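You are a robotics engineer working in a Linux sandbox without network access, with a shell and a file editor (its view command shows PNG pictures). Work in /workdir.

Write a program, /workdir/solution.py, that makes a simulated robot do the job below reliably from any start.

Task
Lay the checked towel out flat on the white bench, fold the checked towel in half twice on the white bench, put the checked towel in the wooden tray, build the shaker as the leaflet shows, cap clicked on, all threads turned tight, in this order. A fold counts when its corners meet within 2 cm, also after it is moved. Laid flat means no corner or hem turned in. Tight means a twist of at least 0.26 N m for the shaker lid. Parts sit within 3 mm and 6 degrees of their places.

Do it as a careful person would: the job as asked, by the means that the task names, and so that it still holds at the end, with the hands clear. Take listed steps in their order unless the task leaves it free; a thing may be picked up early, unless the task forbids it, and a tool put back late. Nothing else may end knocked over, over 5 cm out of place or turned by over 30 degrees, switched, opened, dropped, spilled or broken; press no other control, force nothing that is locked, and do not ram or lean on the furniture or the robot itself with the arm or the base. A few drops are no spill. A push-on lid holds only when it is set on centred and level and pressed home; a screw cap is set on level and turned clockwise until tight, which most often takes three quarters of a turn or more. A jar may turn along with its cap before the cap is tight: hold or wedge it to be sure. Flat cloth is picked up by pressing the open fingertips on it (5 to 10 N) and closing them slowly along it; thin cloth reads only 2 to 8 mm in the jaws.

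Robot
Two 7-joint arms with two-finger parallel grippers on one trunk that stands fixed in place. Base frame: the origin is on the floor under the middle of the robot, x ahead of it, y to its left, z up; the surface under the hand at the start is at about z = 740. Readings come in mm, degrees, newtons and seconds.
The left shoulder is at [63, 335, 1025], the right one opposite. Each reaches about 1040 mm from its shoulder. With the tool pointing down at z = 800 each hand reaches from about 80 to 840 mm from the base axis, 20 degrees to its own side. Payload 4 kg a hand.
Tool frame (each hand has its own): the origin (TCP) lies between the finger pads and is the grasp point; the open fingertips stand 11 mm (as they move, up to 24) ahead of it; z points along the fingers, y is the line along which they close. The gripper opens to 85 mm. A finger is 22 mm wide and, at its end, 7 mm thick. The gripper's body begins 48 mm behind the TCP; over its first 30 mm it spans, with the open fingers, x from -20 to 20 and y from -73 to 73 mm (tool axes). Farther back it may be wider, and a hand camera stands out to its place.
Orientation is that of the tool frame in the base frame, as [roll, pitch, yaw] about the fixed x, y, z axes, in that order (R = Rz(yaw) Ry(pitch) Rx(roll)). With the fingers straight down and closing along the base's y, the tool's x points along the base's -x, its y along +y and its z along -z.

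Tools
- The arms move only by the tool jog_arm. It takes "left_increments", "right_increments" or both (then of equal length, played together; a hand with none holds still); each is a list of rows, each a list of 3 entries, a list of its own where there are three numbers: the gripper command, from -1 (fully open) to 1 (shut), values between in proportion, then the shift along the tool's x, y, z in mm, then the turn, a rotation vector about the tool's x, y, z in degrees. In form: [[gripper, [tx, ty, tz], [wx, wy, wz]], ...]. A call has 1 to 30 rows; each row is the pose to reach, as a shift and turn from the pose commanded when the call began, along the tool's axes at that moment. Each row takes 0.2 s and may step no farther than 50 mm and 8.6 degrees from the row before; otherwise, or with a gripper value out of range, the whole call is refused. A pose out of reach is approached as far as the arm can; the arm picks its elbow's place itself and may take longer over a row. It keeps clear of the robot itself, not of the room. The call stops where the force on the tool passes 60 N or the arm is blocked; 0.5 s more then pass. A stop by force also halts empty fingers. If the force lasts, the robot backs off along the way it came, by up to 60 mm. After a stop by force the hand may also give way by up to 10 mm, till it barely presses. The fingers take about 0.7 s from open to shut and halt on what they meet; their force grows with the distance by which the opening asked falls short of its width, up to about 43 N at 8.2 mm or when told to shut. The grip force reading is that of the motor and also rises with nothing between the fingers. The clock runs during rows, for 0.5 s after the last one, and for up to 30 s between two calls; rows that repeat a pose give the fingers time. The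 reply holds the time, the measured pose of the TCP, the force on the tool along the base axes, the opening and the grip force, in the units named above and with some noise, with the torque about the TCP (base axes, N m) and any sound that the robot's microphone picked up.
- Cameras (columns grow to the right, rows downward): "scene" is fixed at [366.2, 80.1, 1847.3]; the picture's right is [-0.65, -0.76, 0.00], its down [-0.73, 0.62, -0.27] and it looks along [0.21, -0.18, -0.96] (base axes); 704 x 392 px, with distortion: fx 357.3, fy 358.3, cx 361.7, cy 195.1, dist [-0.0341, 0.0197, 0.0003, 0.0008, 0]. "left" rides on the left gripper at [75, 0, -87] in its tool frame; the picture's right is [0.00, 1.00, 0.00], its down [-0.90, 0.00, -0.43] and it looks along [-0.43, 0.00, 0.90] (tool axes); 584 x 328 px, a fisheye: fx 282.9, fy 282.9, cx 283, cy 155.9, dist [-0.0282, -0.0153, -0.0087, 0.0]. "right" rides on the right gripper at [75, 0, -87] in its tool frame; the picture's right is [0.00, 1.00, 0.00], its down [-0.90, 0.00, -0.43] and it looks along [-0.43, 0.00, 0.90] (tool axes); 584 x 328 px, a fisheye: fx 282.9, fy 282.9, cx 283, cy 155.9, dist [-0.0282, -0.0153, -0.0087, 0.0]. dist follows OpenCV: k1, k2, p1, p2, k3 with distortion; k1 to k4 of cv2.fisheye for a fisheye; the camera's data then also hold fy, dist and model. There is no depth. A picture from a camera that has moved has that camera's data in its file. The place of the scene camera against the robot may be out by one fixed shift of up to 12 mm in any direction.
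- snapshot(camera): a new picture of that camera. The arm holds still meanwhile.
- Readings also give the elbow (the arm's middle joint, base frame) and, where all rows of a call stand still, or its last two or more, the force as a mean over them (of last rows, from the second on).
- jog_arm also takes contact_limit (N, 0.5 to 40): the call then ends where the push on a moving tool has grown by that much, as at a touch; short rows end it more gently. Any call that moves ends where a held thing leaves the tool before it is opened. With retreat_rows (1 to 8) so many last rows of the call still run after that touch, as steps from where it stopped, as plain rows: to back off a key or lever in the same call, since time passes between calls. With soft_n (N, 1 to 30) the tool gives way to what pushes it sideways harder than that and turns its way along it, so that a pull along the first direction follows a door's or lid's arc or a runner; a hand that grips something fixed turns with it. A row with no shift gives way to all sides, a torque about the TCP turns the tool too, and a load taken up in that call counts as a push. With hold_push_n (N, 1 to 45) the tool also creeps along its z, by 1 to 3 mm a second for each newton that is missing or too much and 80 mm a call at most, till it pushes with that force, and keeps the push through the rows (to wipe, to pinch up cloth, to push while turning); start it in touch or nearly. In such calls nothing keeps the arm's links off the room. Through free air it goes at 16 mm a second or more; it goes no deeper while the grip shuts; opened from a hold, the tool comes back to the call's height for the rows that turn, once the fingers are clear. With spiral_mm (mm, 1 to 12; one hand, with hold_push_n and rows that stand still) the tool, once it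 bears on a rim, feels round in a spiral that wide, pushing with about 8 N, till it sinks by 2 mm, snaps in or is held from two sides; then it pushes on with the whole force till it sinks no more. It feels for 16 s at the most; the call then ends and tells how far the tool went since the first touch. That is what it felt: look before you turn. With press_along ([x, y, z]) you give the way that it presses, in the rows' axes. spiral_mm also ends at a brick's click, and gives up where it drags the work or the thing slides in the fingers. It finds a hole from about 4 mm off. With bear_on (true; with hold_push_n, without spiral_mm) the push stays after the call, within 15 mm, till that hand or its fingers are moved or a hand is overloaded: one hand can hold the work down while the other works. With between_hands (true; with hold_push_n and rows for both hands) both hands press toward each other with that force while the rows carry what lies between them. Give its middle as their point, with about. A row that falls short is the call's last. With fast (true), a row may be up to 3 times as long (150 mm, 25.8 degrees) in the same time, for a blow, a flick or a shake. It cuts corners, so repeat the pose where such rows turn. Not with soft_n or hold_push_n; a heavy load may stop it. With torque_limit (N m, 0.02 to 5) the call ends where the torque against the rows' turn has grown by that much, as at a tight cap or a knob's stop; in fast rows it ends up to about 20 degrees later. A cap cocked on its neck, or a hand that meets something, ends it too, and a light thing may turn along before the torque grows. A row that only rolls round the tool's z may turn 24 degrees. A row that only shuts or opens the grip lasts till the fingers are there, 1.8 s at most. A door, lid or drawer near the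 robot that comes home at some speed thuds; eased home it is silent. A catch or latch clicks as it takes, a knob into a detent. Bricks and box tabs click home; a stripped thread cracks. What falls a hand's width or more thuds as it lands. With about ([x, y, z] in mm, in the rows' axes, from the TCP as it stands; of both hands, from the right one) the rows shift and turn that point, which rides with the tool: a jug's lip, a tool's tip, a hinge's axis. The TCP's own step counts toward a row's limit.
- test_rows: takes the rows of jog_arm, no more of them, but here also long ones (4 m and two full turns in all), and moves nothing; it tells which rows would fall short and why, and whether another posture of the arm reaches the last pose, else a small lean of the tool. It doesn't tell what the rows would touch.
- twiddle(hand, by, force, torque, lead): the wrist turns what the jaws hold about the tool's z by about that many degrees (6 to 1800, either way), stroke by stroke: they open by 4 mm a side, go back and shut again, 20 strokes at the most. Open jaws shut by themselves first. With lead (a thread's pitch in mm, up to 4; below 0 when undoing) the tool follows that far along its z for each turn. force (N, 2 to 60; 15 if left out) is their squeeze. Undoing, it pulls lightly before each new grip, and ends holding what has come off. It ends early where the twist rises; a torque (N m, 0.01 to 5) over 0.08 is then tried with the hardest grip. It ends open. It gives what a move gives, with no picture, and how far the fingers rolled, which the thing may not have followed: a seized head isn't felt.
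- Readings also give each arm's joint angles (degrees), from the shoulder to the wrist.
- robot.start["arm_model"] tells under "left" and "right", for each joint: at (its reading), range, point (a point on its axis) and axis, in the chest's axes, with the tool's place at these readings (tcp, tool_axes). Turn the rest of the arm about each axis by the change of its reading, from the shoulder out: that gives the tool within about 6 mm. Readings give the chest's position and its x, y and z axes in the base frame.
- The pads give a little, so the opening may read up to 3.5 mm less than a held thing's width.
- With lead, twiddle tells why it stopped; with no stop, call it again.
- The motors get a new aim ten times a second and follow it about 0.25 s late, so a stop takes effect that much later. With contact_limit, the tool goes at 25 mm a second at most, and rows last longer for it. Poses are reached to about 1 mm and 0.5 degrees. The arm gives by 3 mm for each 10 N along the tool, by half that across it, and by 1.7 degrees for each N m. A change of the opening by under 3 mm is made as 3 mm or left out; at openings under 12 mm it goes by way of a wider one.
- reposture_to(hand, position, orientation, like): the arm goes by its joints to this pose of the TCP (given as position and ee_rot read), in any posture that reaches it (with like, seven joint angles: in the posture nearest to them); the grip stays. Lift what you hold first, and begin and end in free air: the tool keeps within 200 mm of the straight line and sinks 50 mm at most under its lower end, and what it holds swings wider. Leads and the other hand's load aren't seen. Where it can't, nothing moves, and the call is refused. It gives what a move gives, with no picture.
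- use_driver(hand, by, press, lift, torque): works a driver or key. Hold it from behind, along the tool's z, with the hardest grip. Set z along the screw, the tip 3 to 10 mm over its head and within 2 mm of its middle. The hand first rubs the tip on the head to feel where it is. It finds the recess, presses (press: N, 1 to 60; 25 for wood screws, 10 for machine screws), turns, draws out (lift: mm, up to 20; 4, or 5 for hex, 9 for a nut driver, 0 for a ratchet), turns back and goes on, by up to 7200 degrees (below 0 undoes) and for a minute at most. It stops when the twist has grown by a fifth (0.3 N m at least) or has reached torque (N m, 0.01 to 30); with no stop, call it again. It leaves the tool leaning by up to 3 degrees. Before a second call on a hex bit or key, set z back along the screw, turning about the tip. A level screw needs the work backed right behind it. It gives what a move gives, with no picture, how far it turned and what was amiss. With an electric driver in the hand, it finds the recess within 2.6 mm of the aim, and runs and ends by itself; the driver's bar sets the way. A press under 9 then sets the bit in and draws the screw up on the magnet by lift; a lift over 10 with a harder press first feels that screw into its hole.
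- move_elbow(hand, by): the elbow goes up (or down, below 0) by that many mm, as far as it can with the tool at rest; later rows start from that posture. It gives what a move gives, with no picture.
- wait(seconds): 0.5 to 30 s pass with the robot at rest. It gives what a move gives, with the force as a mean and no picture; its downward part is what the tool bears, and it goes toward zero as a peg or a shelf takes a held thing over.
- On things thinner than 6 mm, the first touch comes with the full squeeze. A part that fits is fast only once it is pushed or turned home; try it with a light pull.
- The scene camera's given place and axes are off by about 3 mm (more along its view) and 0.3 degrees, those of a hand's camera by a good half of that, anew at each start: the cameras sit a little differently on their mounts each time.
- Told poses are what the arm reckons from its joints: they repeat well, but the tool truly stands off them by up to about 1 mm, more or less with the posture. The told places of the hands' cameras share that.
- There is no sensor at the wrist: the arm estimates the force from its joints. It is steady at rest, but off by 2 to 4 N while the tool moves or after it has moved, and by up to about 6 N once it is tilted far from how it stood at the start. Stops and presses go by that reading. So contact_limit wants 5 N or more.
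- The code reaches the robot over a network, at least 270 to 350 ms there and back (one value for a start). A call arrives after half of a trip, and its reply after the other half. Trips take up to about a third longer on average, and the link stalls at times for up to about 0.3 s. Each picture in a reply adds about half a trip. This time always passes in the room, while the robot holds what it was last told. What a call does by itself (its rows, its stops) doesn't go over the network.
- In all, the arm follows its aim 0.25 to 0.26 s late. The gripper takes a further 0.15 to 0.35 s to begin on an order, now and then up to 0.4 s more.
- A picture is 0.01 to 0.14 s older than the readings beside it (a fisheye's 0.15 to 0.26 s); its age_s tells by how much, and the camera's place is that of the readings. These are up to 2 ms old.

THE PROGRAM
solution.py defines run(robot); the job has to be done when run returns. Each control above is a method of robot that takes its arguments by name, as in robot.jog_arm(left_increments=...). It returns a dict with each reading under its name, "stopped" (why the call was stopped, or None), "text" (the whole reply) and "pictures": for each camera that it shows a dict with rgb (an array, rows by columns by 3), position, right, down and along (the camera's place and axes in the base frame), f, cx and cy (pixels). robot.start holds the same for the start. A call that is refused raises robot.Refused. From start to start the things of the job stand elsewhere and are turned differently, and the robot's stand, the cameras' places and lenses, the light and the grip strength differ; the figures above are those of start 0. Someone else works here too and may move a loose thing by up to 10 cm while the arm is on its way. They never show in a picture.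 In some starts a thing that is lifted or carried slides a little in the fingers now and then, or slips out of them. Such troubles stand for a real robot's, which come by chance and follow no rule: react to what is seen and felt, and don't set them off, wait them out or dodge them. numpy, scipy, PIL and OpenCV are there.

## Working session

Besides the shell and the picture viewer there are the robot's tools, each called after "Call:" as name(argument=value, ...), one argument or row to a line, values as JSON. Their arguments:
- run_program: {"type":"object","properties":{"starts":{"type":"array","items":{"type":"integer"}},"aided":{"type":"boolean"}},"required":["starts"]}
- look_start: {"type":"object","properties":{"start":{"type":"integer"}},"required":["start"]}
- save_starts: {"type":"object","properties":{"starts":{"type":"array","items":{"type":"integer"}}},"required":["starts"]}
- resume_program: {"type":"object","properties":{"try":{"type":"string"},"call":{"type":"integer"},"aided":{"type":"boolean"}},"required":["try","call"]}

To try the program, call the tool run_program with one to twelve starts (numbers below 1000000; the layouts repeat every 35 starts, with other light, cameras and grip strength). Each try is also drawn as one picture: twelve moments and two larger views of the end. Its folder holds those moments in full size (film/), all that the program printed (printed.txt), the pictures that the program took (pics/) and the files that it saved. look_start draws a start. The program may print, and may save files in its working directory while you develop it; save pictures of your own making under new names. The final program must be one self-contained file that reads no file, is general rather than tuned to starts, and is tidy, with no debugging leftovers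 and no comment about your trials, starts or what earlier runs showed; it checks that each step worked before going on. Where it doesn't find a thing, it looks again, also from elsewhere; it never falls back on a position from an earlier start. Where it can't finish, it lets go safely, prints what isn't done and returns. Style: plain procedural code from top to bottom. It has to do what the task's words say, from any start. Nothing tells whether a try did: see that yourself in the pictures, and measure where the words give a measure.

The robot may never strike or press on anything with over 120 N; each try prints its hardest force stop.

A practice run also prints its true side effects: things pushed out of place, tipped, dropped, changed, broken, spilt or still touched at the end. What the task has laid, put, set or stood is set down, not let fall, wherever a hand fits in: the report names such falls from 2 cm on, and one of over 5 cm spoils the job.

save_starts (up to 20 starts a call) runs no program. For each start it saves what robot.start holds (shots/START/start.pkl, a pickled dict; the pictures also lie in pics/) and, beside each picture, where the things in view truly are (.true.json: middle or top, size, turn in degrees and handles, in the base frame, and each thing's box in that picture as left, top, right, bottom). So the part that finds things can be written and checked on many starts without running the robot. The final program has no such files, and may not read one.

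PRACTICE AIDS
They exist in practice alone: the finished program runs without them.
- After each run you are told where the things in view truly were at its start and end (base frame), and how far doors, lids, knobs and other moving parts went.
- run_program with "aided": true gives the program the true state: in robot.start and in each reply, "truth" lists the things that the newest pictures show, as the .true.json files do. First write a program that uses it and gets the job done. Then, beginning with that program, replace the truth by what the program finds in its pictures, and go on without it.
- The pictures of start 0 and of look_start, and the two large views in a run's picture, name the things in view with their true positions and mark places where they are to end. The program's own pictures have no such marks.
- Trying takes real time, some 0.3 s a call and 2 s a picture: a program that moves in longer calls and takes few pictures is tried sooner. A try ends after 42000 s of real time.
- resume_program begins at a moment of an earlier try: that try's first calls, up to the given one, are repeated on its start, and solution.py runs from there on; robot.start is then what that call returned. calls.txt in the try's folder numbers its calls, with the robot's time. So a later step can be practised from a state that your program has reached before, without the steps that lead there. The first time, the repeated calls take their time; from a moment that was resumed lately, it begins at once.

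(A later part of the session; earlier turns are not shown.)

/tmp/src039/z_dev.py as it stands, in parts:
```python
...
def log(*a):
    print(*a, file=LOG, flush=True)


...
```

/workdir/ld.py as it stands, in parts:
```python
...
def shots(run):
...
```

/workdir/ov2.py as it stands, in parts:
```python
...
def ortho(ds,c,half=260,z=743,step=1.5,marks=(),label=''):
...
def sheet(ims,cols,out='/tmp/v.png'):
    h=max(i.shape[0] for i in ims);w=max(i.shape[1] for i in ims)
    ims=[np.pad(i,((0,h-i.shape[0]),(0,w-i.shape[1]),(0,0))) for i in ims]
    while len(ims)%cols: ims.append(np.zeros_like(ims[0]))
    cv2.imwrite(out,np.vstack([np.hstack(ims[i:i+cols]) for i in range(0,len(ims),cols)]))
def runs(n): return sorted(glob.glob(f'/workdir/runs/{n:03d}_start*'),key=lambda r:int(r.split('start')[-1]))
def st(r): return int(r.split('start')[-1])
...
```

```bash
cd /workdir; for s in 1031 1025 1045; do echo == $s; sed -n '/STEP putting/,/STEP shaker/p' runs/039_start$s/log.txt | grep -vE "AT |LF |TR " | sed -E 's/ q \[.*el \[[^]]*\]//' | cut -c1-170 | head -52; done; cat /tmp/g1.py; cat /tmp/a4.py
```

```text
== 1031
    >> STEP putting the towel in the tray 268.2
111 t 274.8 l [560.2, 106.8, 1020.2] [180, 0, -90] F [-1.9, 0.6, 0.2] gap 85.3 0.0 look_at_tray/swing 
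112 snap left 85.3 tray
   TW tray 112 [[316, -175, 745], [311, -176, 738], [311, -184, 739], [311, -180, 741]] 0.27 771.0
    >> tray (array([559.80320192, 157.54395971]), np.float64(1.5))
113 t 278.2 r [575.4, -265.9, 958.8] [-180, 0, 0] F [-0.3, 0.2, 1.0] gap 69.9 0.1 put_in_tray/take_packet 
114 t 284.4 l [312.3, -151.3, 870.2] [-138, 0, -90] F [-0.7, 0.0, 1.2] gap 85.3 0.2 take_packet/swing 
115 t 290.6 r [539.5, -98.4, 757.4] [180, 0, 0] F [0.3, -0.9, 0.9] gap 69.9 0.1 put_in_tray/take_packet 
116 snap left 85.3 t pushed
   TW t pushed 116 [[316, -175, 745], [311, -176, 738], [311, -184, 739], [311, -180, 741]] 0.27 769.0
    >> packet [4 4 4 3 0 0 0 0]
    >> short 14
117 t 293.1 r [525.6, -98.0, 757.7] [180, 0, 0] F [0.9, -1.5, 1.1] gap 69.9 0.1 take_packet/push_on 
118 snap left 85.3 t pushed
   TW t pushed 118 [[311, -177, 743], [307, -177, 733], [307, -185, 735], [306, -181, 740]] 0.27 777.0
    >> packet [4 4 4 3 0 0 0 0]
    >> short 9
119 t 295.5 r [517.7, -98.1, 757.9] [180, 0, 0] F [0.8, -1.2, 0.7] gap 69.9 0.2 take_packet/push_on 
120 snap left 85.3 t pushed
   TW t pushed 120 [[307, -179, 735], [305, -179, 725], [304, -187, 727], [304, -184, 729]] 0.26 780.0
    >> packet [4 4 4 4 0 0 0 0]
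    >> short 3
121 t 297.8 l [310.5, -161.8, 824.9] [-138, 0, -90] F [-0.3, 0.0, 0.2] gap 72.3 0.0 take_packet/grip_overhang 
122 t 298.9 l [310.3, -162.5, 783.7] [-138, 0, -90] F [-0.6, 0.0, 0.1] gap 72.3 0.1 take_packet/grip_overhang 
123 t 301.5 l [310.5, -160.3, 742.5] [-138, 0, -90] F [0.0, 0.3, 0.2] gap 72.3 0.1 take_packet/grip_overhang 
124 t 303.9 l [343.5, -161.1, 782.7] [-138, 0, -90] F [-2.0, 0.3, -0.8] gap 72.3 0.1 take_packet/grip_overhang 
125 snap left 72.3 under
   TW under 125 [[316, -184, 773], [312, -178, 765], [308, -185, 768], [308, -190, 770]] 0.26 780.0
126 t 308.6 l [315.2, -161.1, 765.0] [-138, 0, -90] F [-0.9, 1.1, 1.5] gap 3.9 39.9 take_packet/grip_overhang 
    >> overhang 3.9
127 snap left 3.9 missed
   TW missed 127 [[312, -183, 771], [312, -175, 767], [309, -183, 771], [309, -189, 773]] 0.26 777.0
128 t 314.3 l [310.6, -161.2, 824.8] [-138, 0, -90] F [-1.3, 0.9, -0.8] gap 72.0 0.0 take_packet/grip_overhang 
129 t 315.5 l [312.6, -151.0, 869.1] [-138, 0, -90] F [-0.6, 0.6, -0.5] gap 72.0 0.0 put_in_tray/take_packet 
130 t 317.4 r [510.4, -97.8, 757.6] [180, 0, 0] F [0.5, -1.4, 1.0] gap 69.9 0.0 take_packet/push_on 
131 snap left 72.0 t pushed
   TW t pushed 131 [[308, -185, 716], [315, -181, 707], [312, -187, 709], [309, -193, 711]] 0.26 776.0
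    >> packet [4 4 4 2 0 0 0 0]
    >> short -4
132 t 319.2 l [299.8, -167.0, 824.7] [-138, 0, -90] F [-1.5, -0.2, 0.4] gap 72.0 0.1 take_packet/grip_overhang 
133 t 320.3 l [299.4, -167.2, 783.8] [-138, 0, -90] F [-1.2, 0.4, -1.1] gap 72.0 0.0 take_packet/grip_overhang 
134 t 322.9 l [299.6, -166.7, 742.4] [-138, 0, -90] F [-0.5, 0.8, -0.3] gap 72.0 0.1 take_packet/grip_overhang 
135 t 325.2 l [339.7, -166.6, 782.2] [-138, 0, -90] F [-0.3, 0.1, -0.8] gap 72.0 0.0 take_packet/grip_overhang 
136 snap left 72.0 under
   TW under 136 [[313, -182, 758], [315, -182, 707], [312, -187, 708], [319, -189, 752]] 0.25 775.0
137 t 330.6 l [312.6, -167.8, 768.1] [-138, 0, -90] F [1.2, 2.2, 5.2] gap 3.9 39.7 take_packet/grip_overhang 
    >> overhang 3.9
138 snap left 3.9 missed
   TW missed 138 [[317, -184, 762], [309, -182, 707], [303, -187, 711], [324, -191, 755]] 0.26 775.0
139 t 336.1 l [298.6, -166.5, 822.3] [-139, 0, -90] F [-0.4, -0.2, -0.3] gap 72.8 0.0 take_packet/grip_overhang 
140 t 337.4 l [311.6, -150.9, 870.0] [-138, 0, -90] F [-1.4, 0.7, -0.6] gap 72.8 0.1 put_in_tray/take_packet 
141 snap left 72.8 t pushed
== 1025
    >> STEP putting the towel in the tray 271.2
113 t 280.7 l [550.0, 196.4, 1019.2] [180, 0, -90] F [-0.6, -0.9, -0.6] gap 85.1 0.0 look_at_tray/swing 
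114 snap left 85.1 tray
   TW tray 114 [[294, -116, 750], [282, -96, 741], [280, -101, 743], [295, -120, 746]] 0.26 786.0
    >> tray (array([550.12406032, 246.33881038]), np.float64(19.5))
115 t 284.0 r [554.3, -217.6, 961.3] [180, 0, 0] F [-0.5, -0.6, -1.2] gap 70.3 0.1 put_in_tray/take_packet 
116 t 290.7 l [264.1, -91.1, 869.8] [-144, 0, -90] F [1.4, 0.1, -1.5] gap 85.1 0.0 take_packet/swing 
117 t 296.1 r [492.8, -48.1, 757.2] [-180, 0, 0] F [1.5, -0.8, -1.1] gap 70.3 0.1 put_in_tray/take_packet 
118 snap left 85.1 t pushed
   TW t pushed 118 [[275, -112, 750], [264, -92, 740], [262, -97, 742], [276, -117, 747]] 0.25 786.0
    >> packet [4 4 4 4 0 0 0 0]
    >> short 21
119 t 299.3 r [472.5, -50.1, 757.0] [-180, 0, 0] F [0.6, -1.2, 0.4] gap 70.3 0.1 take_packet/push_on 
120 snap left 85.1 t pushed
   TW t pushed 120 [[255, -108, 734], [252, -88, 718], [250, -93, 718], [256, -113, 733]] 0.25 786.0
    >> packet [1 2 4 4 4 4 0 0]
    >> short -2
121 t 301.6 l [266.4, -84.8, 823.5] [-144, 0, -90] F [2.2, -1.7, -2.2] gap 78.4 0.0 take_packet/grip_overhang 
122 t 302.6 l [268.0, -86.1, 781.6] [-144, 0, -90] F [0.4, 0.8, -1.1] gap 78.4 0.1 take_packet/grip_overhang 
123 t 305.3 l [266.3, -85.4, 740.5] [-144, 0, -90] F [1.9, -1.3, -0.4] gap 78.4 0.2 take_packet/grip_overhang 
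124 t 307.5 l [301.7, -86.0, 780.5] [-144, 0, -90] F [0.5, -1.1, -3.2] gap 78.4 0.2 take_packet/grip_overhang 
125 snap left 78.4 under
   TW under 125 [[270, -104, 792], [279, -88, 748], [266, -94, 765], [270, -110, 788]] 0.25 792.0
126 t 312.1 l [268.7, -85.3, 768.0] [-144, 0, -90] F [2.9, -0.9, 2.1] gap 7.0 10.6 take_packet/grip_overhang 
127 t 315.1 l [268.1, -85.9, 770.2] [-144, 0, -90] F [2.4, 0.1, 1.3] gap 5.5 21.6 grip_overhang/clamp 
    >> overhang 5.5
128 snap left 5.5 t pinched
   TW t pinched 128 [[257, -105, 789], [285, -69, 741], [272, -92, 762], [259, -110, 785]] 0.24 789.0
129 t 318.2 r [512.7, -250.3, 948.0] [-180, 0, 0] F [-0.4, -1.4, -0.5] gap 70.3 0.0 put_in_tray/take_packet 
130 t 322.7 l [454.1, -84.8, 1051.5] [180, 0, -90] F [-1.8, -0.6, -0.6] gap 4.8 21.6 put_in_tray/sweep 
131 t 326.9 l [700.5, 299.6, 1053.7] [-179, -1, -70] F [-1.7, 0.2, -0.4] gap 4.8 21.7 put_in_tray/sweep 
132 snap left 4.8 t hang
   TW t hang 132 [[707, 283, 1075], [692, 314, 1019], [701, 293, 1046], [708, 277, 1072]] 0.1 1075.0
133 t 329.8 l [700.7, 300.0, 1018.4] [180, 0, -71] F [-1.8, 1.1, 0.0] gap 4.8 21.3 put_in_tray/sweep 
134 t 335.6 l [473.8, 171.3, 778.3] [-149, 0, -70] F [1.5, 1.9, 6.7] gap 5.5 21.6 put_in_tray/sweep 
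135 snap left 5.5 t laid
   TW t laid 135 [[471, 151, 797], [480, 191, 747], [478, 166, 770], [474, 146, 793]] 0.24 797.0
136 t 339.5 l [444.6, 161.7, 837.9] [-150, 0, -71] F [-0.2, -0.2, -0.6] gap 25.5 0.3 dev_run/put_in_tray 
137 t 342.1 l [550.2, 221.8, 971.2] [180, 0, -90] F [0.0, 0.1, -1.0] gap 85.1 0.1 dev_run/put_in_tray 
138 snap left 85.1 end
   TW end 138 [[445, 142, 749], [478, 192, 747], [432, 156, 747], [450, 136, 747]] 0.26 790.0
    >> in tray [ -2. -14.]
    >> STEP shaker 342.1
== 1045
    >> STEP putting the towel in the tray 279.4
120 t 289.5 l [418.4, 163.6, 1019.2] [-180, 0, -90] F [-0.4, 0.8, 0.0] gap 85.2 0.0 look_at_tray/swing 
121 snap left 85.2 tray
   TW tray 121 [[251, -124, 760], [255, -124, 741], [254, -127, 742], [250, -125, 744]] 0.26 785.0
    >> tray (array([421.81265841, 213.69479055]), np.float64(-10.5))
122 t 293.0 r [509.2, -243.2, 961.2] [180, 0, 0] F [-1.8, -0.9, 0.7] gap 70.0 0.1 put_in_tray/take_packet 
123 t 298.9 l [217.2, -97.3, 869.8] [-150, 0, -90] F [0.2, -1.0, 1.5] gap 85.2 0.1 take_packet/swing 
124 t 305.2 r [451.7, -74.8, 757.8] [-180, 0, 0] F [1.7, 0.1, 1.5] gap 70.0 0.1 put_in_tray/take_packet 
125 snap left 85.2 t pushed
   TW t pushed 125 [[224, -117, 758], [230, -117, 741], [229, -120, 742], [225, -126, 744]] 0.26 785.0
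    >> packet [2 3 4 4 0 0 0 0]
    >> short 14
126 t 307.5 r [438.0, -74.9, 757.6] [-180, 0, 0] F [0.6, -0.3, 0.4] gap 70.0 0.1 take_packet/push_on 
127 snap left 85.2 t pushed
   TW t pushed 127 [[213, -117, 757], [219, -117, 741], [218, -120, 742], [215, -128, 744]] 0.25 786.0
    >> packet [2 4 4 4 0 0 0 0]
    >> short 3
128 t 309.4 l [230.1, -95.9, 819.2] [-150, 0, -90] F [-1.7, -1.6, 0.5] gap 85.2 0.1 take_packet/grip_overhang 
129 t 310.4 l [230.8, -96.2, 778.9] [-150, 0, -90] F [0.3, -2.1, 0.2] gap 85.2 0.1 take_packet/grip_overhang 
130 t 312.5 l [230.0, -96.8, 750.3] [-150, 0, -90] F [-0.8, -1.5, 0.3] gap 85.2 0.0 take_packet/grip_overhang 
131 t 314.7 l [258.8, -96.3, 777.5] [-150, 0, -90] F [1.6, -1.1, 0.3] gap 85.2 0.1 take_packet/grip_overhang 
132 snap left 85.2 under
   TW under 132 [[217, -118, 768], [224, -117, 753], [222, -120, 755], [219, -133, 759]] 0.25 786.0
133 t 319.8 l [224.4, -96.1, 769.2] [-149, 0, -90] F [1.0, -0.4, 6.4] gap 6.5 21.9 take_packet/grip_overhang 
    >> overhang 6.5
134 snap left 6.5 t pinched
   TW t pinched 134 [[225, -116, 777], [229, -114, 756], [229, -118, 758], [219, -135, 763]] 0.25 783.0
135 t 322.8 r [477.9, -275.7, 947.3] [-180, 0, 0] F [-1.0, -0.6, -0.2] gap 70.0 0.1 put_in_tray/take_packet 
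136 t 327.4 l [407.7, -96.0, 1050.4] [180, 0, -90] F [1.3, -0.2, 0.0] gap 4.0 36.4 put_in_tray/sweep 
137 t 331.8 l [578.2, 185.7, 1053.5] [180, 0, -100] F [-1.3, -0.8, -0.4] gap 4.0 36.9 put_in_tray/sweep 
138 snap left 4.0 t hang
   TW t hang 138 [[576, 166, 1060], [574, 168, 1040], [574, 163, 1041], [569, 147, 1051]] 0.08 1060.0
139 t 334.4 l [578.8, 184.6, 1019.1] [-180, 0, -101] F [-0.1, -0.4, 0.0] gap 4.0 37.1 put_in_tray/sweep 
140 t 340.2 l [325.0, 183.4, 784.4] [-172, 8, -102] F [-2.2, -1.8, 17.4] gap 5.5 36.4 put_in_tray/sweep 
141 snap left 5.5 t laid
   TW t laid 141 [[322, 163, 789], [321, 168, 769], [321, 163, 770], [311, 149, 778]] 0.26 790.0
142 t 344.7 l [297.5, 188.8, 836.5] [-173, 8, -102] F [1.5, 0.8, -0.5] gap 25.6 0.1 dev_run/put_in_tray 
143 t 346.6 l [421.8, 188.8, 969.9] [180, 0, -90] F [3.0, -1.5, -2.1] gap 85.2 0.1 dev_run/put_in_tray 
144 snap left 85.2 end
   TW end 144 [[291, 173, 754], [301, 170, 747], [302, 168, 748], [292, 150, 747]] 0.28 787.0
    >> in tray [-19. -16.]
    >> STEP end 346.6
import sys;sys.path.insert(0,'/workdir')
from ov2 import *
n=int(sys.argv[1]);ims=[]
for spec in sys.argv[2].split(','):
    s,tag,k=spec.split(':')
    r=[r for r in runs(n) if st(r)==int(s)][0]
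    d=[d for d in shots(r) if d['tag']==tag][int(k)]
    im=cv2.imread(d['f']);cv2.putText(im,spec,(2,14),0,.5,(255,0,255),1);ims.append(im)
sheet(ims,int(sys.argv[3]))
import sys;sys.path.insert(0,'/workdir')
from ov2 import *
n=int(sys.argv[1]);tags=sys.argv[2].split(',');ims=[]
for r in runs(n):
    if st(r) not in map(int,sys.argv[3].split(',')): continue
    S=shots(r)
    for t in tags:
        k=[d for d in S if d['tag']==t.split(':')[0] and (':' not in t or d['cam']==t.split(':')[1])]
        if not k: ims.append(np.zeros((200,300,3),np.uint8));continue
        im=cv2.imread(k[-1]['f']);im=cv2.resize(im,None,fx=.75,fy=.75,interpolation=cv2.INTER_AREA);cv2.putText(im,f'{st(r)} {t}',(2,14),0,.5,(255,0,255),1);ims.append(im)
sheet(ims,len(tags))
```

```bash
cd /workdir; python3 /tmp/g1.py 39 "1031:t pushed:0,1031:t pushed:2,1031:missed:0,1025:t pushed:0,1025:t pushed:1,1025:t pinched:0,1045:t pushed:1,1045:under:1,1045:t pinched:0,1024:t pushed:1,1024:under:1,1024:t pinched:0" 3
```

```text
(no output)
```

View /tmp/v.png

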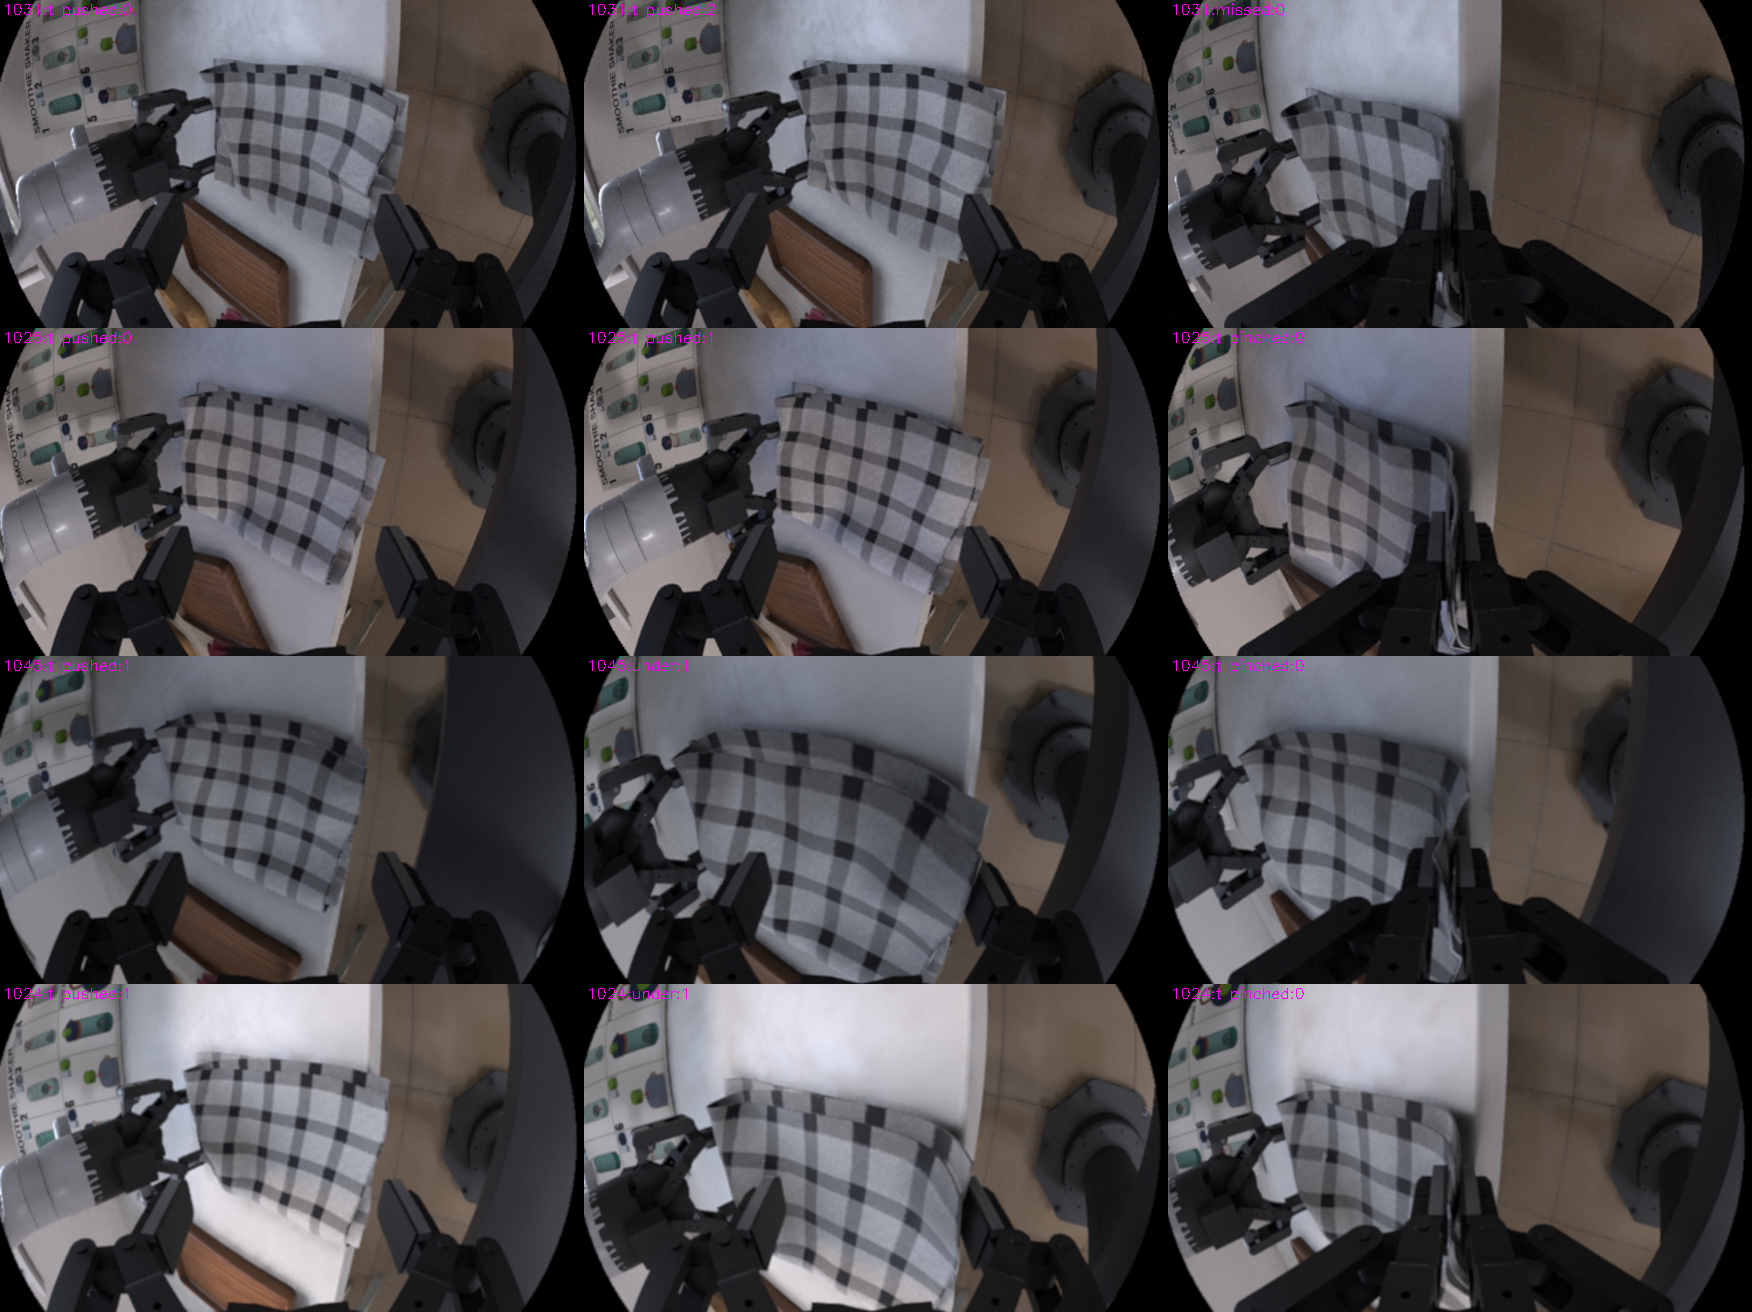

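```bash
cd /workdir; cat ov2.py; cat > /tmp/h1.py <<'EOF'
import sys;sys.path.insert(0,'/workdir')
from ov2 import *
# ortho views at a tag with true corners
n=int(sys.argv[1]);tags=sys.argv[2].split(',');ims=[]
want=list(map(int,sys.argv[4].split(','))) if len(sys.argv)>4 else None
for r in runs(n):
    if want and st(r) not in want: continue
    S=shots(r)
    for t in tags:
        k=[d for d in S if d['tag']==t and d.get('tw')]
        if not k: continue
        d=k[0];c=np.array(d['tw'])[:,:2].mean(0)+[110,70]
        ims.append(ortho([d],c,150,750,0.8,marks=[(p[:2],col) for p,col in zip(d['tw'],((0,0,255),(0,255,0),(255,0,0),(0,255,255)))],label=f"{st(r)} {t}"))
sheet(ims,int(sys.argv[3]))
EOF
python3 /tmp/h1.py 39 packet 4
```

```text
from ld import *
def ortho(ds,c,half=260,z=743,step=1.5,marks=(),label=''):
    pts=m.grid(c,half,z,step);ims=[];ws=[]
    for d in ds:
        p=pic(d);im=m.sample(p,pts);dist=np.linalg.norm(pts[...,:2]-p['position'][:2],axis=-1)
        ims.append(np.nan_to_num(im));ws.append(np.isfinite(im).all(-1)/(1+(dist/100)**8))
    ws=np.array(ws)+1e-12;im=(np.array(ims)*ws[...,None]).sum(0)/ws.sum(0)[...,None]
    im=np.ascontiguousarray(np.uint8(np.clip(im*220,0,255))[::-1,::-1,::-1]);n=im.shape[0]
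    px=lambda q:(int(round(n-1-(q[1]-c[1]+half)/step)),int(round(n-1-(q[0]-c[0]+half)/step)))
    d=ds[-1]
    if 'T' in d:
        for q,t in zip(d['T'],'ABCD'): cv2.circle(im,px(q),3,(0,0,255),-1);cv2.putText(im,t,px(q),0,0.45,(0,0,255),1)
    for q,col in marks: cv2.drawMarker(im,px(q),col,cv2.MARKER_CROSS,8,1)
    cv2.putText(im,label,(2,12),0,0.45,(255,0,255),1)
    return im
def sheet(ims,cols,out='/tmp/v.png'):
    h=max(i.shape[0] for i in ims);w=max(i.shape[1] for i in ims)
    ims=[np.pad(i,((0,h-i.shape[0]),(0,w-i.shape[1]),(0,0))) for i in ims]
    while len(ims)%cols: ims.append(np.zeros_like(ims[0]))
    cv2.imwrite(out,np.vstack([np.hstack(ims[i:i+cols]) for i in range(0,len(ims),cols)]))
def runs(n): return sorted(glob.glob(f'/workdir/runs/{n:03d}_start*'),key=lambda r:int(r.split('start')[-1]))
def st(r): return int(r.split('start')[-1])
def bench(r): return np.array(truth(st(r)%35)['white bench']['top'][:2])
def pairs(r,tags):
    S=shots(r);return [(a,b) for a,b in zip(S,S[1:]) if a['tag']==b['tag'] and a['tag'] in tags and a['cam']=='left' and b['cam']=='right' and b['n']==a['n']+1]
def oldpair(r,tag):
    import ds
    I=ds.items(r);k=[i for i,d in enumerate(I) if d['tag']==tag]
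    return (I[k[0]-1],I[k[0]]) if k else NoneTraceback (most recent call last):
  File "/tmp/h1.py", line 14, in <module>
    sheet(ims,int(sys.argv[3]))
    ~~~~~^^^^^^^^^^^^^^^^^^^^^^
  File "/workdir/ov2.py", line 17, in sheet
    h=max(i.shape[0] for i in ims);w=max(i.shape[1] for i in ims)
ValueError: max() iterable argument is empty
```

```bash
cd /workdir; cat ld.py; sed -i "s/d.get('tw')/'T' in d/; s/d\['tw'\]/d['T']/g; s/,marks=\[.*\]\],label/,label/; s/,marks=\[(p.*)))\],label/,label/" /tmp/h1.py; python3 /tmp/h1.py 39 packet 4
```

```text
import sys,os,importlib.util,glob,re,json,warnings,numpy as np,cv2
sys.path.insert(0,'/workdir');warnings.simplefilter('ignore')
from lib0 import loadpic,truth
from mont import mont
m=type(sys)('m')
exec(''.join(open('/workdir/src/'+f).read() for f in('a_motion.py','b_eyes.py','c_towel.py','d_shaker.py')),m.__dict__)
m.log=lambda *a:None;m.mark=lambda t:None
def shots(run):
    fs=sorted(glob.glob(run+'/pics/*.png'))[3:];out=[]
    for l in open(run+'/log.txt'):
        k=re.match(r'(\d+) snap (\w+) (\S+) (.*)',l)
        if k:
            if len(out)>=len(fs): break
            out.append(dict(f=fs[len(out)],n=int(k[1]),cam=k[2],gap=float(k[3]),tag=k[4].strip(),at={},run=run))
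        k=re.match(r'\s+TW .* (\[\[.*\]\]) (\S+) (\S+)',l)
        if k: out[-1].update(T=np.array(json.loads(k[1])),open=float(k[2]),top=float(k[3]))
        k=re.match(r'\s+AT (\w+) (\[.*?\]) (\S+) (\S+) (\[.*?\])',l)
        if k: out[-1]['at'][k[1]]=(np.array(json.loads(k[2])),float(k[3]),float(k[4]),json.loads(k[5]))
        k=re.match(r'\s+TR (\[.*?\]) (\S+)',l)
        if k: out[-1]['tray']=(np.array(json.loads(k[1])),float(k[2]))
    return out
def pic(d): return m.prepared(loadpic(d['f']),d['gap'])
def tagged(run,tag): return [d for d in shots(run) if d['tag']==tag]
```

View /tmp/v.png

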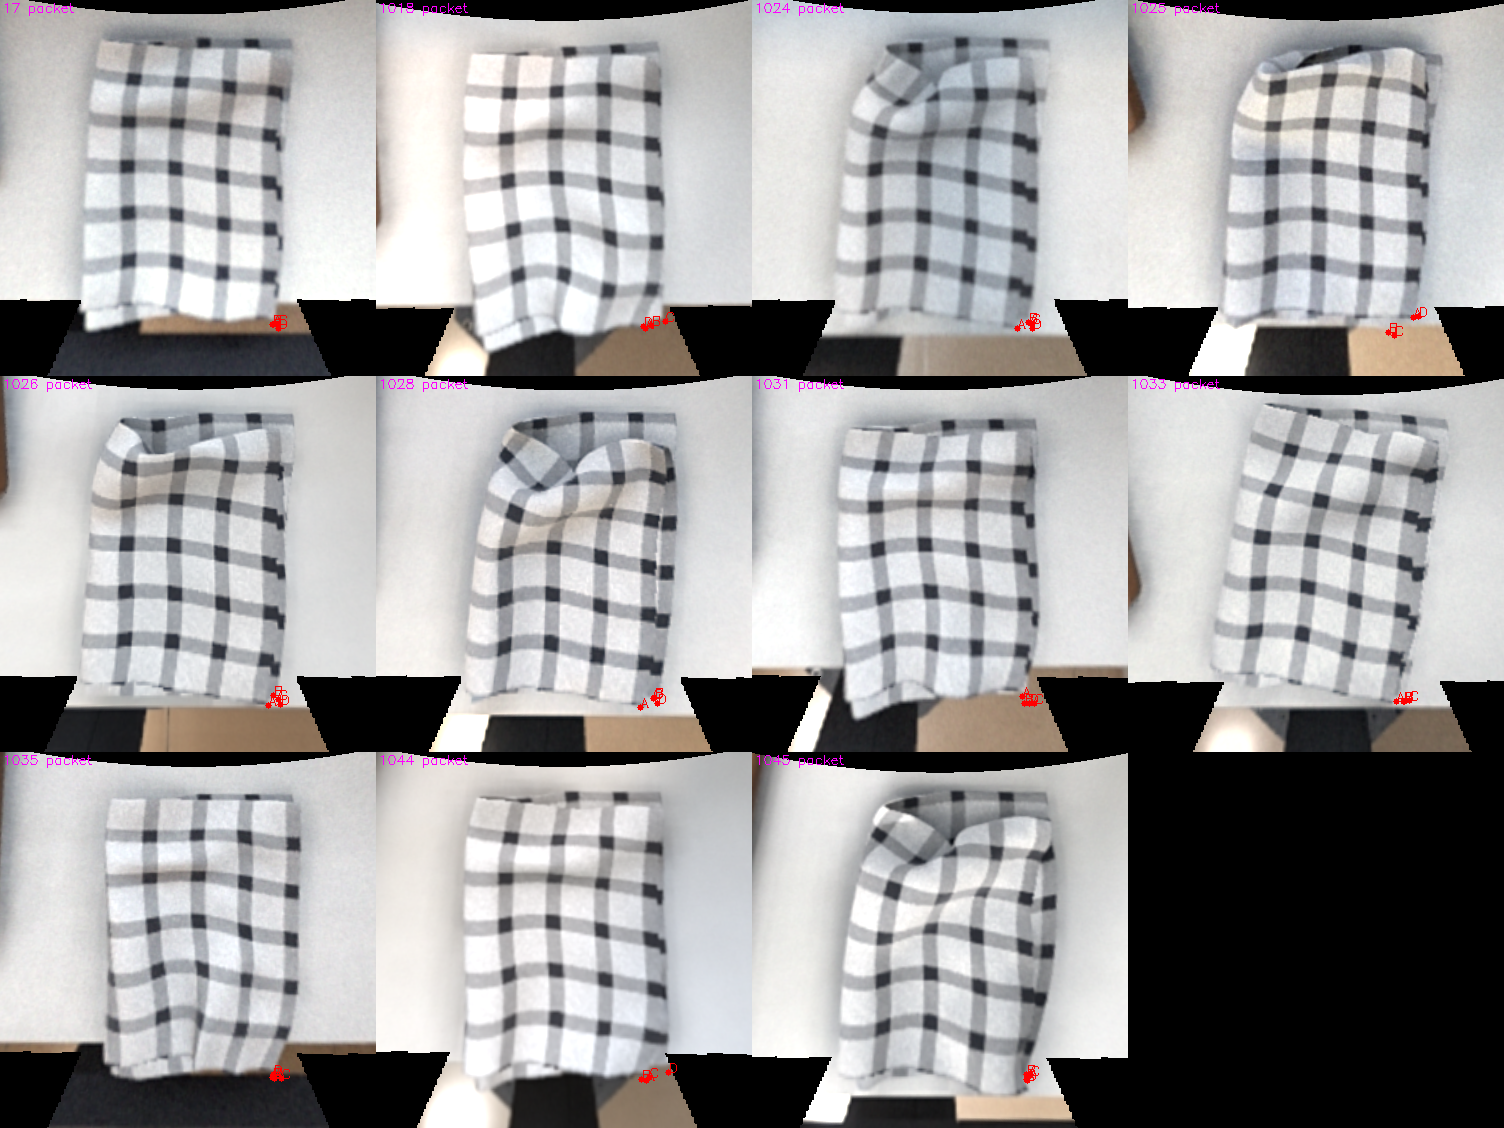

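```bash
cd /workdir; python3 - <<'EOF'
import re,numpy as np,sys
sys.path.insert(0,'/workdir')
from ld import *
from scipy.spatial.transform import Rotation as R
for s in (17,1018,1031,1035,1044,1033,1024,1025,1026,1028,1045):
    L=open(f'runs/039_start{s}/log.txt').read().split('\n')
    tip={};out=[]
    e=float(re.search(r'scene \[.*?\] (\S+)','\n'.join(L))[1])
    for l in L:
        k=re.match(r'\d+ t \S+ (\w) (\[.*?\]) (\[.*?\]).* (\S+/\S+)',l)
        if k:
            r=R.from_euler('xyz',json.loads(k[3]),degrees=True).as_matrix();tip[k[1]]=np.array(json.loads(k[2]))+24*r[:,2]
        k=re.match(r'\s+TW (scooped|f2 top|f2 laid) \d+ (\[\[.*\]\])',l)
        if k and not(out and out[-1].startswith(k[1])):
            T=np.array(json.loads(k[2]));o=np.array([e,T[1][1],740])
            out.append(f"{k[1]} L{(tip['l']-o).round().astype(int)} R{(tip['r']-o).round().astype(int)} span {np.linalg.norm(tip['l']-tip['r']):.0f} Bx {T[1][0]-e:.0f} A{(T[0]-o).astype(int)}")
        if '>> corners' in l: c=l
    print(s,c.strip(),e);print('   '+'\n   '.join(out))
EOF
python3 /tmp/g1.py 39 "17:f2 top:1,17:f2 pull:1,17:f2 pull:3,1044:f2 top:1,1044:f2 pull:1,1044:f2 pull:3,1028:f2 top:1,1028:f2 pull:1,1028:f2 pull:3,1045:f2 top:1,1045:f2 pull:1,1045:f2 pull:3" 3
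```

```text
17 >> corners [ 222. -232.] [ 450. -244.] 228.8
   scooped L[  3 244  64] R[198 271   2] span 206 Bx -19 A[ 12 255 102]
   f2 top L[ 36 162 130] R[242 149 129] span 206 Bx -2 A[ 45 162 172]
   f2 laid L[-3 38 14] R[204  16  15] span 208 Bx -4 A[ 6 14 48]
1018 >> corners [ 369. -123.] [ 588. -146.] 379.1
   scooped L[  3 235  60] R[189 266   2] span 198 Bx -16 A[ 12 248 103]
   f2 top L[ 35 150 131] R[232 138 129] span 198 Bx -8 A[ 44 152 176]
   f2 laid L[-3 48 13] R[194  16  15] span 199 Bx -10 A[ 6 23 51]
1031 >> corners [ 316. -162.] [ 538. -196.] 329.8
   scooped L[  3 231  63] R[189 263   1] span 199 Bx -20 A[ 15 243 104]
   f2 top L[ 36 149 130] R[234 137 129] span 198 Bx -13 A[ 48 150 173]
   f2 laid L[-5 54 14] R[191  13  15] span 200 Bx -19 A[ 8 30 50]
1035 >> corners [ 213. -172.] [ 435. -200.] 231.5
   scooped L[  2 231  60] R[193 259   2] span 201 Bx -24 A[ 15 244 105]
   f2 top L[ 34 146 130] R[238 134 129] span 203 Bx -14 A[ 47 146 177]
   f2 laid L[-10  43  13] R[189   7  15] span 202 Bx -20 A[ 3 16 53]
1044 >> corners [377. -78.] [603. -90.] 381.2
   scooped L[  2 238  63] R[188 269   3] span 198 Bx -20 A[  5 249 103]
   f2 top L[ 34 155 130] R[233 143 130] span 199 Bx -3 A[ 37 156 172]
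   f2 laid L[ 2 37 13] R[199  17  15] span 198 Bx -4 A[ 5 14 48]
1033 >> corners [393. -67.] [617. -98.] 379.1
   scooped L[  3 238  64] R[188 262   1] span 196 Bx -17 A[  3 248  96]
   f2 top L[ 35 165 130] R[232 152 128] span 198 Bx 15 A[ 35 165 164]
   f2 laid L[24 37 12] R[217  -2  15] span 197 Bx 14 A[24 17 41]
1024 >> corners [ 299. -231.] [ 527. -243.] 281.2
   scooped L[  3 249  63] R[188 272   3] span 196 Bx -11 A[  6 259  99]
   f2 top L[ 34 170 131] R[232 157 129] span 198 Bx 21 A[ 37 171 168]
   f2 laid L[23 37 13] R[218  17  15] span 196 Bx 21 A[25 18 46]
1025 >> corners [ 286. -115.] [ 510. -138.] 280.7
   scooped L[  2 229  63] R[191 256   2] span 200 Bx -22 A[ 22 247 102]
   f2 top L[ 35 150 130] R[236 138 128] span 201 Bx 9 A[ 52 158 176]
   f2 laid L[13 28 11] R[211  -4  15] span 201 Bx 3 A[27 10 54]
1026 >> corners [ 297. -231.] [ 523. -245.] 283.3
   scooped L[  3 254  59] R[187 279   4] span 194 Bx -10 A[  2 264  96]
   f2 top L[ 35 175 130] R[230 162 129] span 196 Bx 18 A[ 35 175 169]
   f2 laid L[20 38 12] R[214  16  15] span 196 Bx 17 A[18 18 47]
1028 >> corners [ 299. -133.] [ 530. -147.] 281.0
   scooped L[  2 249  60] R[190 271   2] span 198 Bx -8 A[  5 259  94]
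   f2 top L[ 35 175 131] R[232 164 130] span 197 Bx 25 A[ 37 176 166]
   f2 laid L[24 40 12] R[220  17  15] span 198 Bx 25 A[26 20 42]
1045 >> corners [ 251. -121.] [ 477. -144.] 229.7
   scooped L[  5 245  63] R[187 269   2] span 193 Bx -7 A[  6 256 100]
   f2 top L[ 37 170 130] R[230 159 129] span 194 Bx 25 A[ 38 171 169]
   f2 laid L[29 47 14] R[221  16  15] span 194 Bx 26 A[31 25 46]
```

View /tmp/v.png

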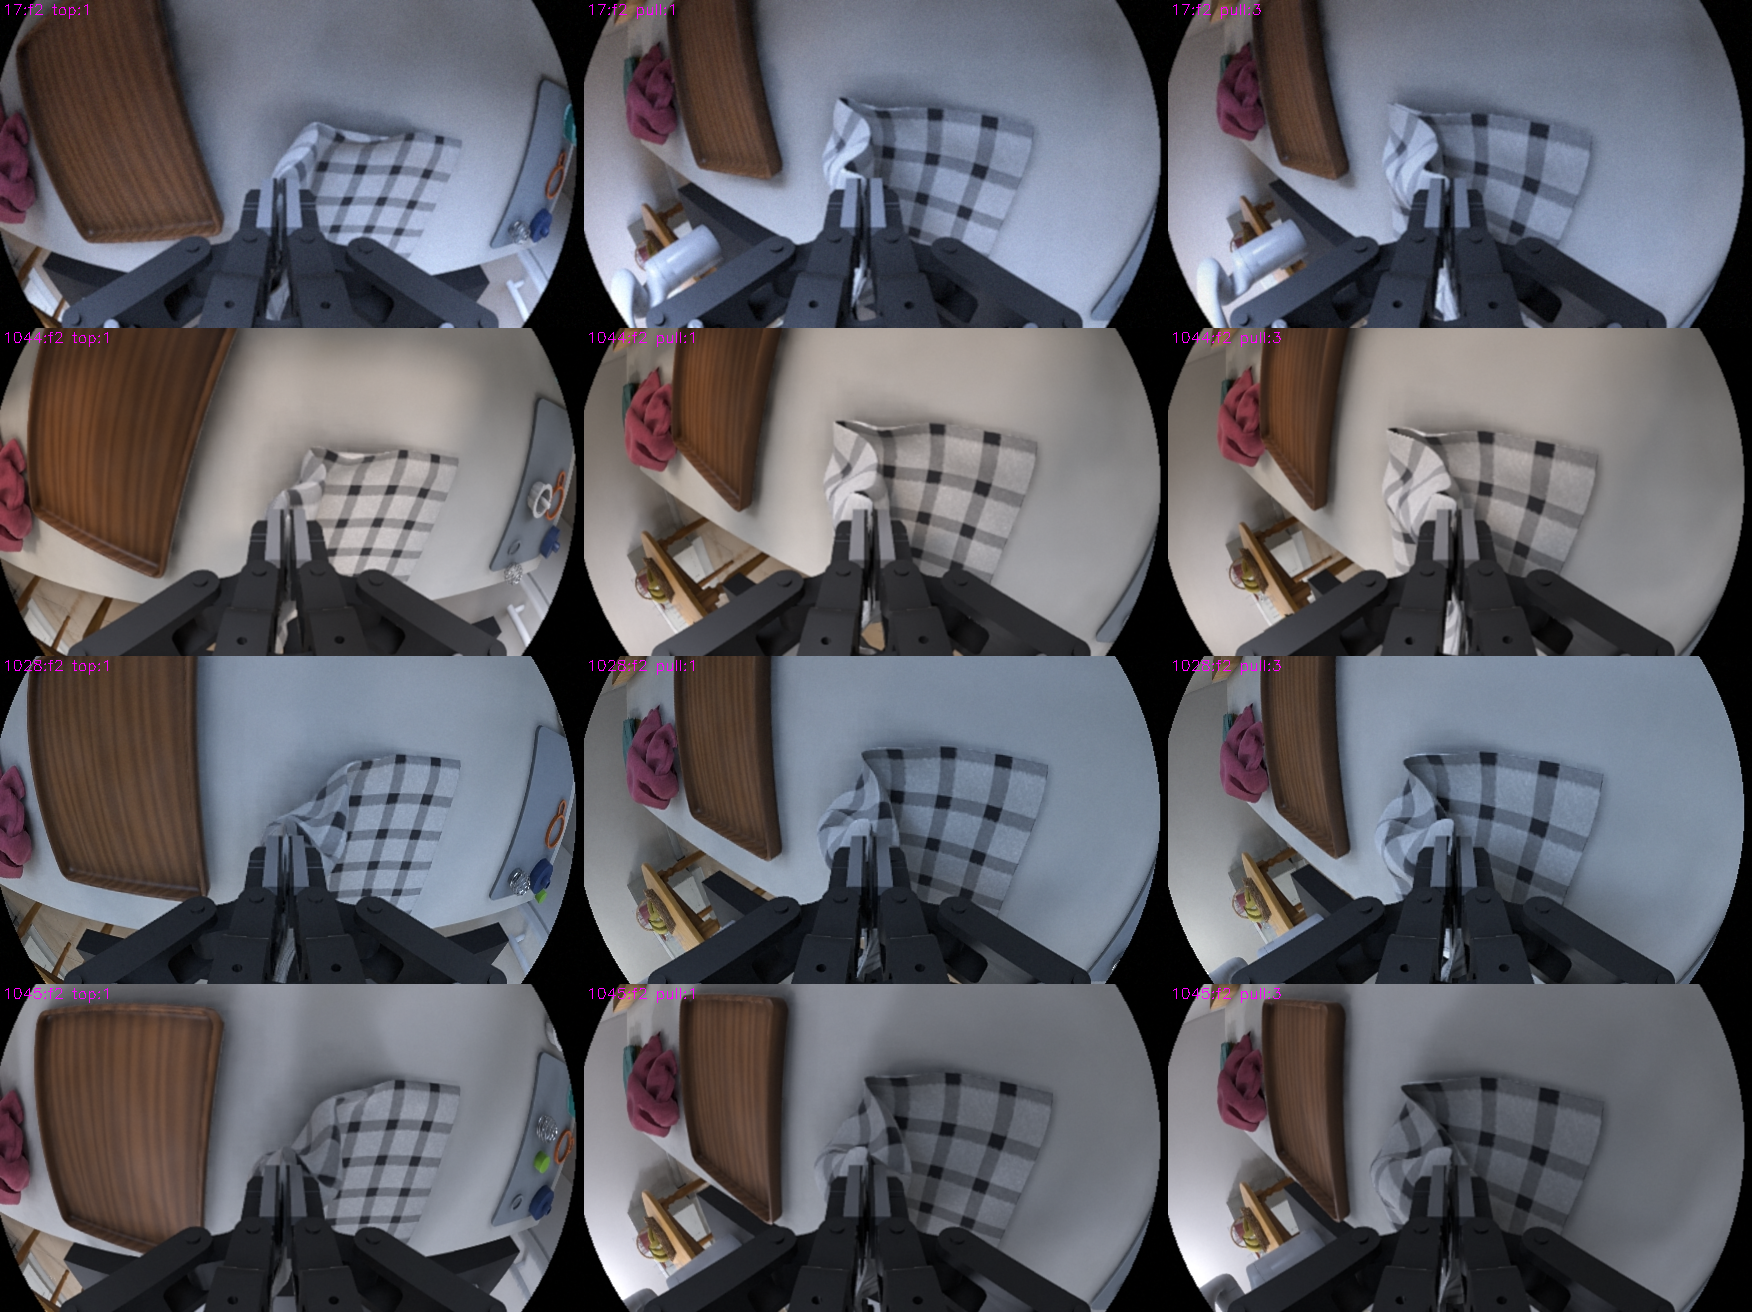

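```bash
cd /workdir; for s in 17 1018 1031 1035 1044 1033 1024 1025 1026 1028 1045; do echo == $s; grep -E ">> base|>> corners|>> outer|TW f2 (top|pull|laid)" runs/039_start$s/log.txt | awk '/TW/{k=$2$3; if(k=="f2top"&&a++)next; if(k=="f2pull"&&(b++%2))next; print "     ",$3,$8,$9,$10,$11,$12,$13; next}{print}' | sed 's/array//g' | tr '\n' '|' | sed -E 's/ +/ /g; s/\.[0-9]+//g; s/>> //g'; echo; done; python3 /tmp/g1.py 39 "1025:f2 top:0,1025:f2 pull:0,1025:f2 pull:2,1031:f2 top:0,1031:f2 pull:0,1031:f2 pull:2" 3
```

```text
== 17
 top [227, -214, 741], [226, -219, 743],| base [ 251 -191] [ 452 -221]| corners [ 222. -219.] [ 450. -254.]| pull [225, -226, 741], [224, -231, 743],| outer [([-11., -8., -3.]), ([5., 6.])]| corners [ 222. -227.] [ 450. -249.]| pull [225, -226, 741], [224, -231, 743],| outer [([-4., -4.]), ([3., 6.])]| corners [ 222. -232.] [ 450. -244.]| laid [225, -227, 741], [225, -232, 743],|
== 1018
 top [371, -106, 741], [371, -118, 742],| base [399 -86] [ 591 -122]| corners [ 369. -113.] [ 588. -155.]| pull [368, -118, 740], [370, -129, 743],| outer [([-11., -7., 0.]), ([3., 6.])]| corners [ 369. -120.] [ 588. -150.]| pull [368, -118, 740], [370, -130, 743],| outer [([-5., -2.]), ([4.])]| corners [ 369. -123.] [ 588. -146.]| laid [369, -129, 741], [373, -139, 743],|
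== 1031
 top [317, -153, 741], [316, -161, 742],| base [ 346 -132] [ 541 -172]| corners [ 316. -159.] [ 538. -204.]| pull [313, -167, 739], [312, -175, 740],| outer [([-9., -3.]), ([4., 7.])]| corners [ 316. -165.] [ 538. -199.]| pull [313, -167, 739], [312, -175, 740],| outer [([], dtype=float64), ([3.])]| corners [ 316. -162.] [ 538. -196.]| laid [311, -176, 739], [311, -184, 740],|
== 1035
 top [217, -153, 741], [215, -159, 742],| base [ 244 -134] [ 439 -179]| corners [ 213. -160.] [ 435. -212.]| pull [211, -168, 738], [210, -174, 739],| outer [([-10., -3.]), ([6.])]| corners [ 213. -166.] [ 435. -205.]| pull [211, -168, 738], [210, -174, 739],| outer [([-6.]), ([6.])]| corners [ 213. -172.] [ 435. -200.]| laid [212, -173, 739], [211, -179, 740],|
== 1044
 top [378, -59, 741], [380, -64, 742],| base [406 -41] [604 -68]| corners [377. -69.] [ 603. -101.]| pull [377, -69, 741], [378, -74, 742],| outer [([-8., -6.]), ([6.])]| corners [377. -76.] [603. -94.]| pull [377, -69, 741], [378, -74, 742],| outer [([-2., -2.]), ([5., 2., 5.])]| corners [377. -78.] [603. -90.]| laid [377, -72, 741], [379, -78, 743],|
== 1033
 top [394, -67, 741], [396, -71, 742],| base [422 -37] [617 -62]| corners [393. -67.] [617. -95.]| pull [394, -66, 741], [396, -71, 742],| outer [([-1., -2.]), ([-2., -5., -3.])]| corners [393. -68.] [617. -98.]| pull [394, -66, 741], [396, -71, 742],| outer [([1., 0.]), ([ 1., -2., 0.])]| corners [393. -67.] [617. -98.]| laid [393, -62, 741], [395, -66, 742],|
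== 1024
 top [302, -226, 741], [301, -227, 743],| base [ 326 -198 ] [ 526 -210]| corners [ 299. -229.] [ 527. -243.]| pull [302, -226, 741], [301, -228, 743],| outer [([-1., -2.]), ([ 3., 0., -0.])]| corners [ 299. -231.] [ 527. -242.]| pull [302, -226, 741], [301, -228, 743],| outer [([ 1., -1., -0.]), ([ 3., -0., -1.])]| corners [ 299. -231.] [ 527. -243.]| laid [302, -226, 741], [301, -227, 743],|
== 1025
 top [290, -105, 741], [288, -111, 742],| base [315 -79 ] [ 511 -112]| corners [ 286. -107.] [ 510. -144.]| pull [288, -112, 741], [286, -118, 742],| outer [([-7., -5., -0.]), ([2., 3.])]| corners [ 286. -112.] [ 510. -142.]| pull [288, -112, 741], [286, -119, 742],| outer [([-4., -3.]), ([1., 6.])]| corners [ 286. -115.] [ 510. -138.]| laid [284, -100, 741], [283, -104, 742],|
== 1026
 top [301, -226, 741], [299, -230, 743],| base [ 324 -197] [ 522 -213]| corners [ 297. -227.] [ 523. -245.]| pull [301, -229, 741], [298, -233, 743],| outer [([-3., -3.]), ([ 1., -1., 1.])]| corners [ 297. -230.] [ 523. -244.]| pull [301, -229, 741], [298, -233, 743],| outer [([-0., -1.]), ([-2., 0.])]| corners [ 297. -231.] [ 523. -245.]| laid [300, -227, 741], [297, -231, 743],|
== 1028
 top [306, -132, 741], [305, -132, 743],| base [ 326 -100 ] [ 529 -117]| corners [ 299. -131.] [ 530. -149.]| pull [306, -134, 741], [305, -134, 743],| outer [([-2., -1.]), ([1., 0., 2.])]| corners [ 299. -132.] [ 530. -148.]| pull [306, -134, 741], [305, -134, 743],| outer [([-0., -0.]), ([ 1., -1., 1.])]| corners [ 299. -133.] [ 530. -147.]| laid [306, -130, 742], [304, -129, 744],|
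== 1045
 top [255, -123, 741], [254, -126, 743],| base [278 -91] [ 476 -109]| corners [ 251. -121.] [ 477. -142.]| pull [255, -123, 741], [254, -126, 743],| outer [([-1., -1.]), ([-1., -3., -1.])]| corners [ 251. -121.] [ 477. -143.]| pull [255, -123, 741], [254, -126, 743],| outer [([0., 1.]), ([-0., -2., 1.])]| corners [ 251. -121.] [ 477. -144.]| laid [256, -126, 741], [255, -129, 743],|
```

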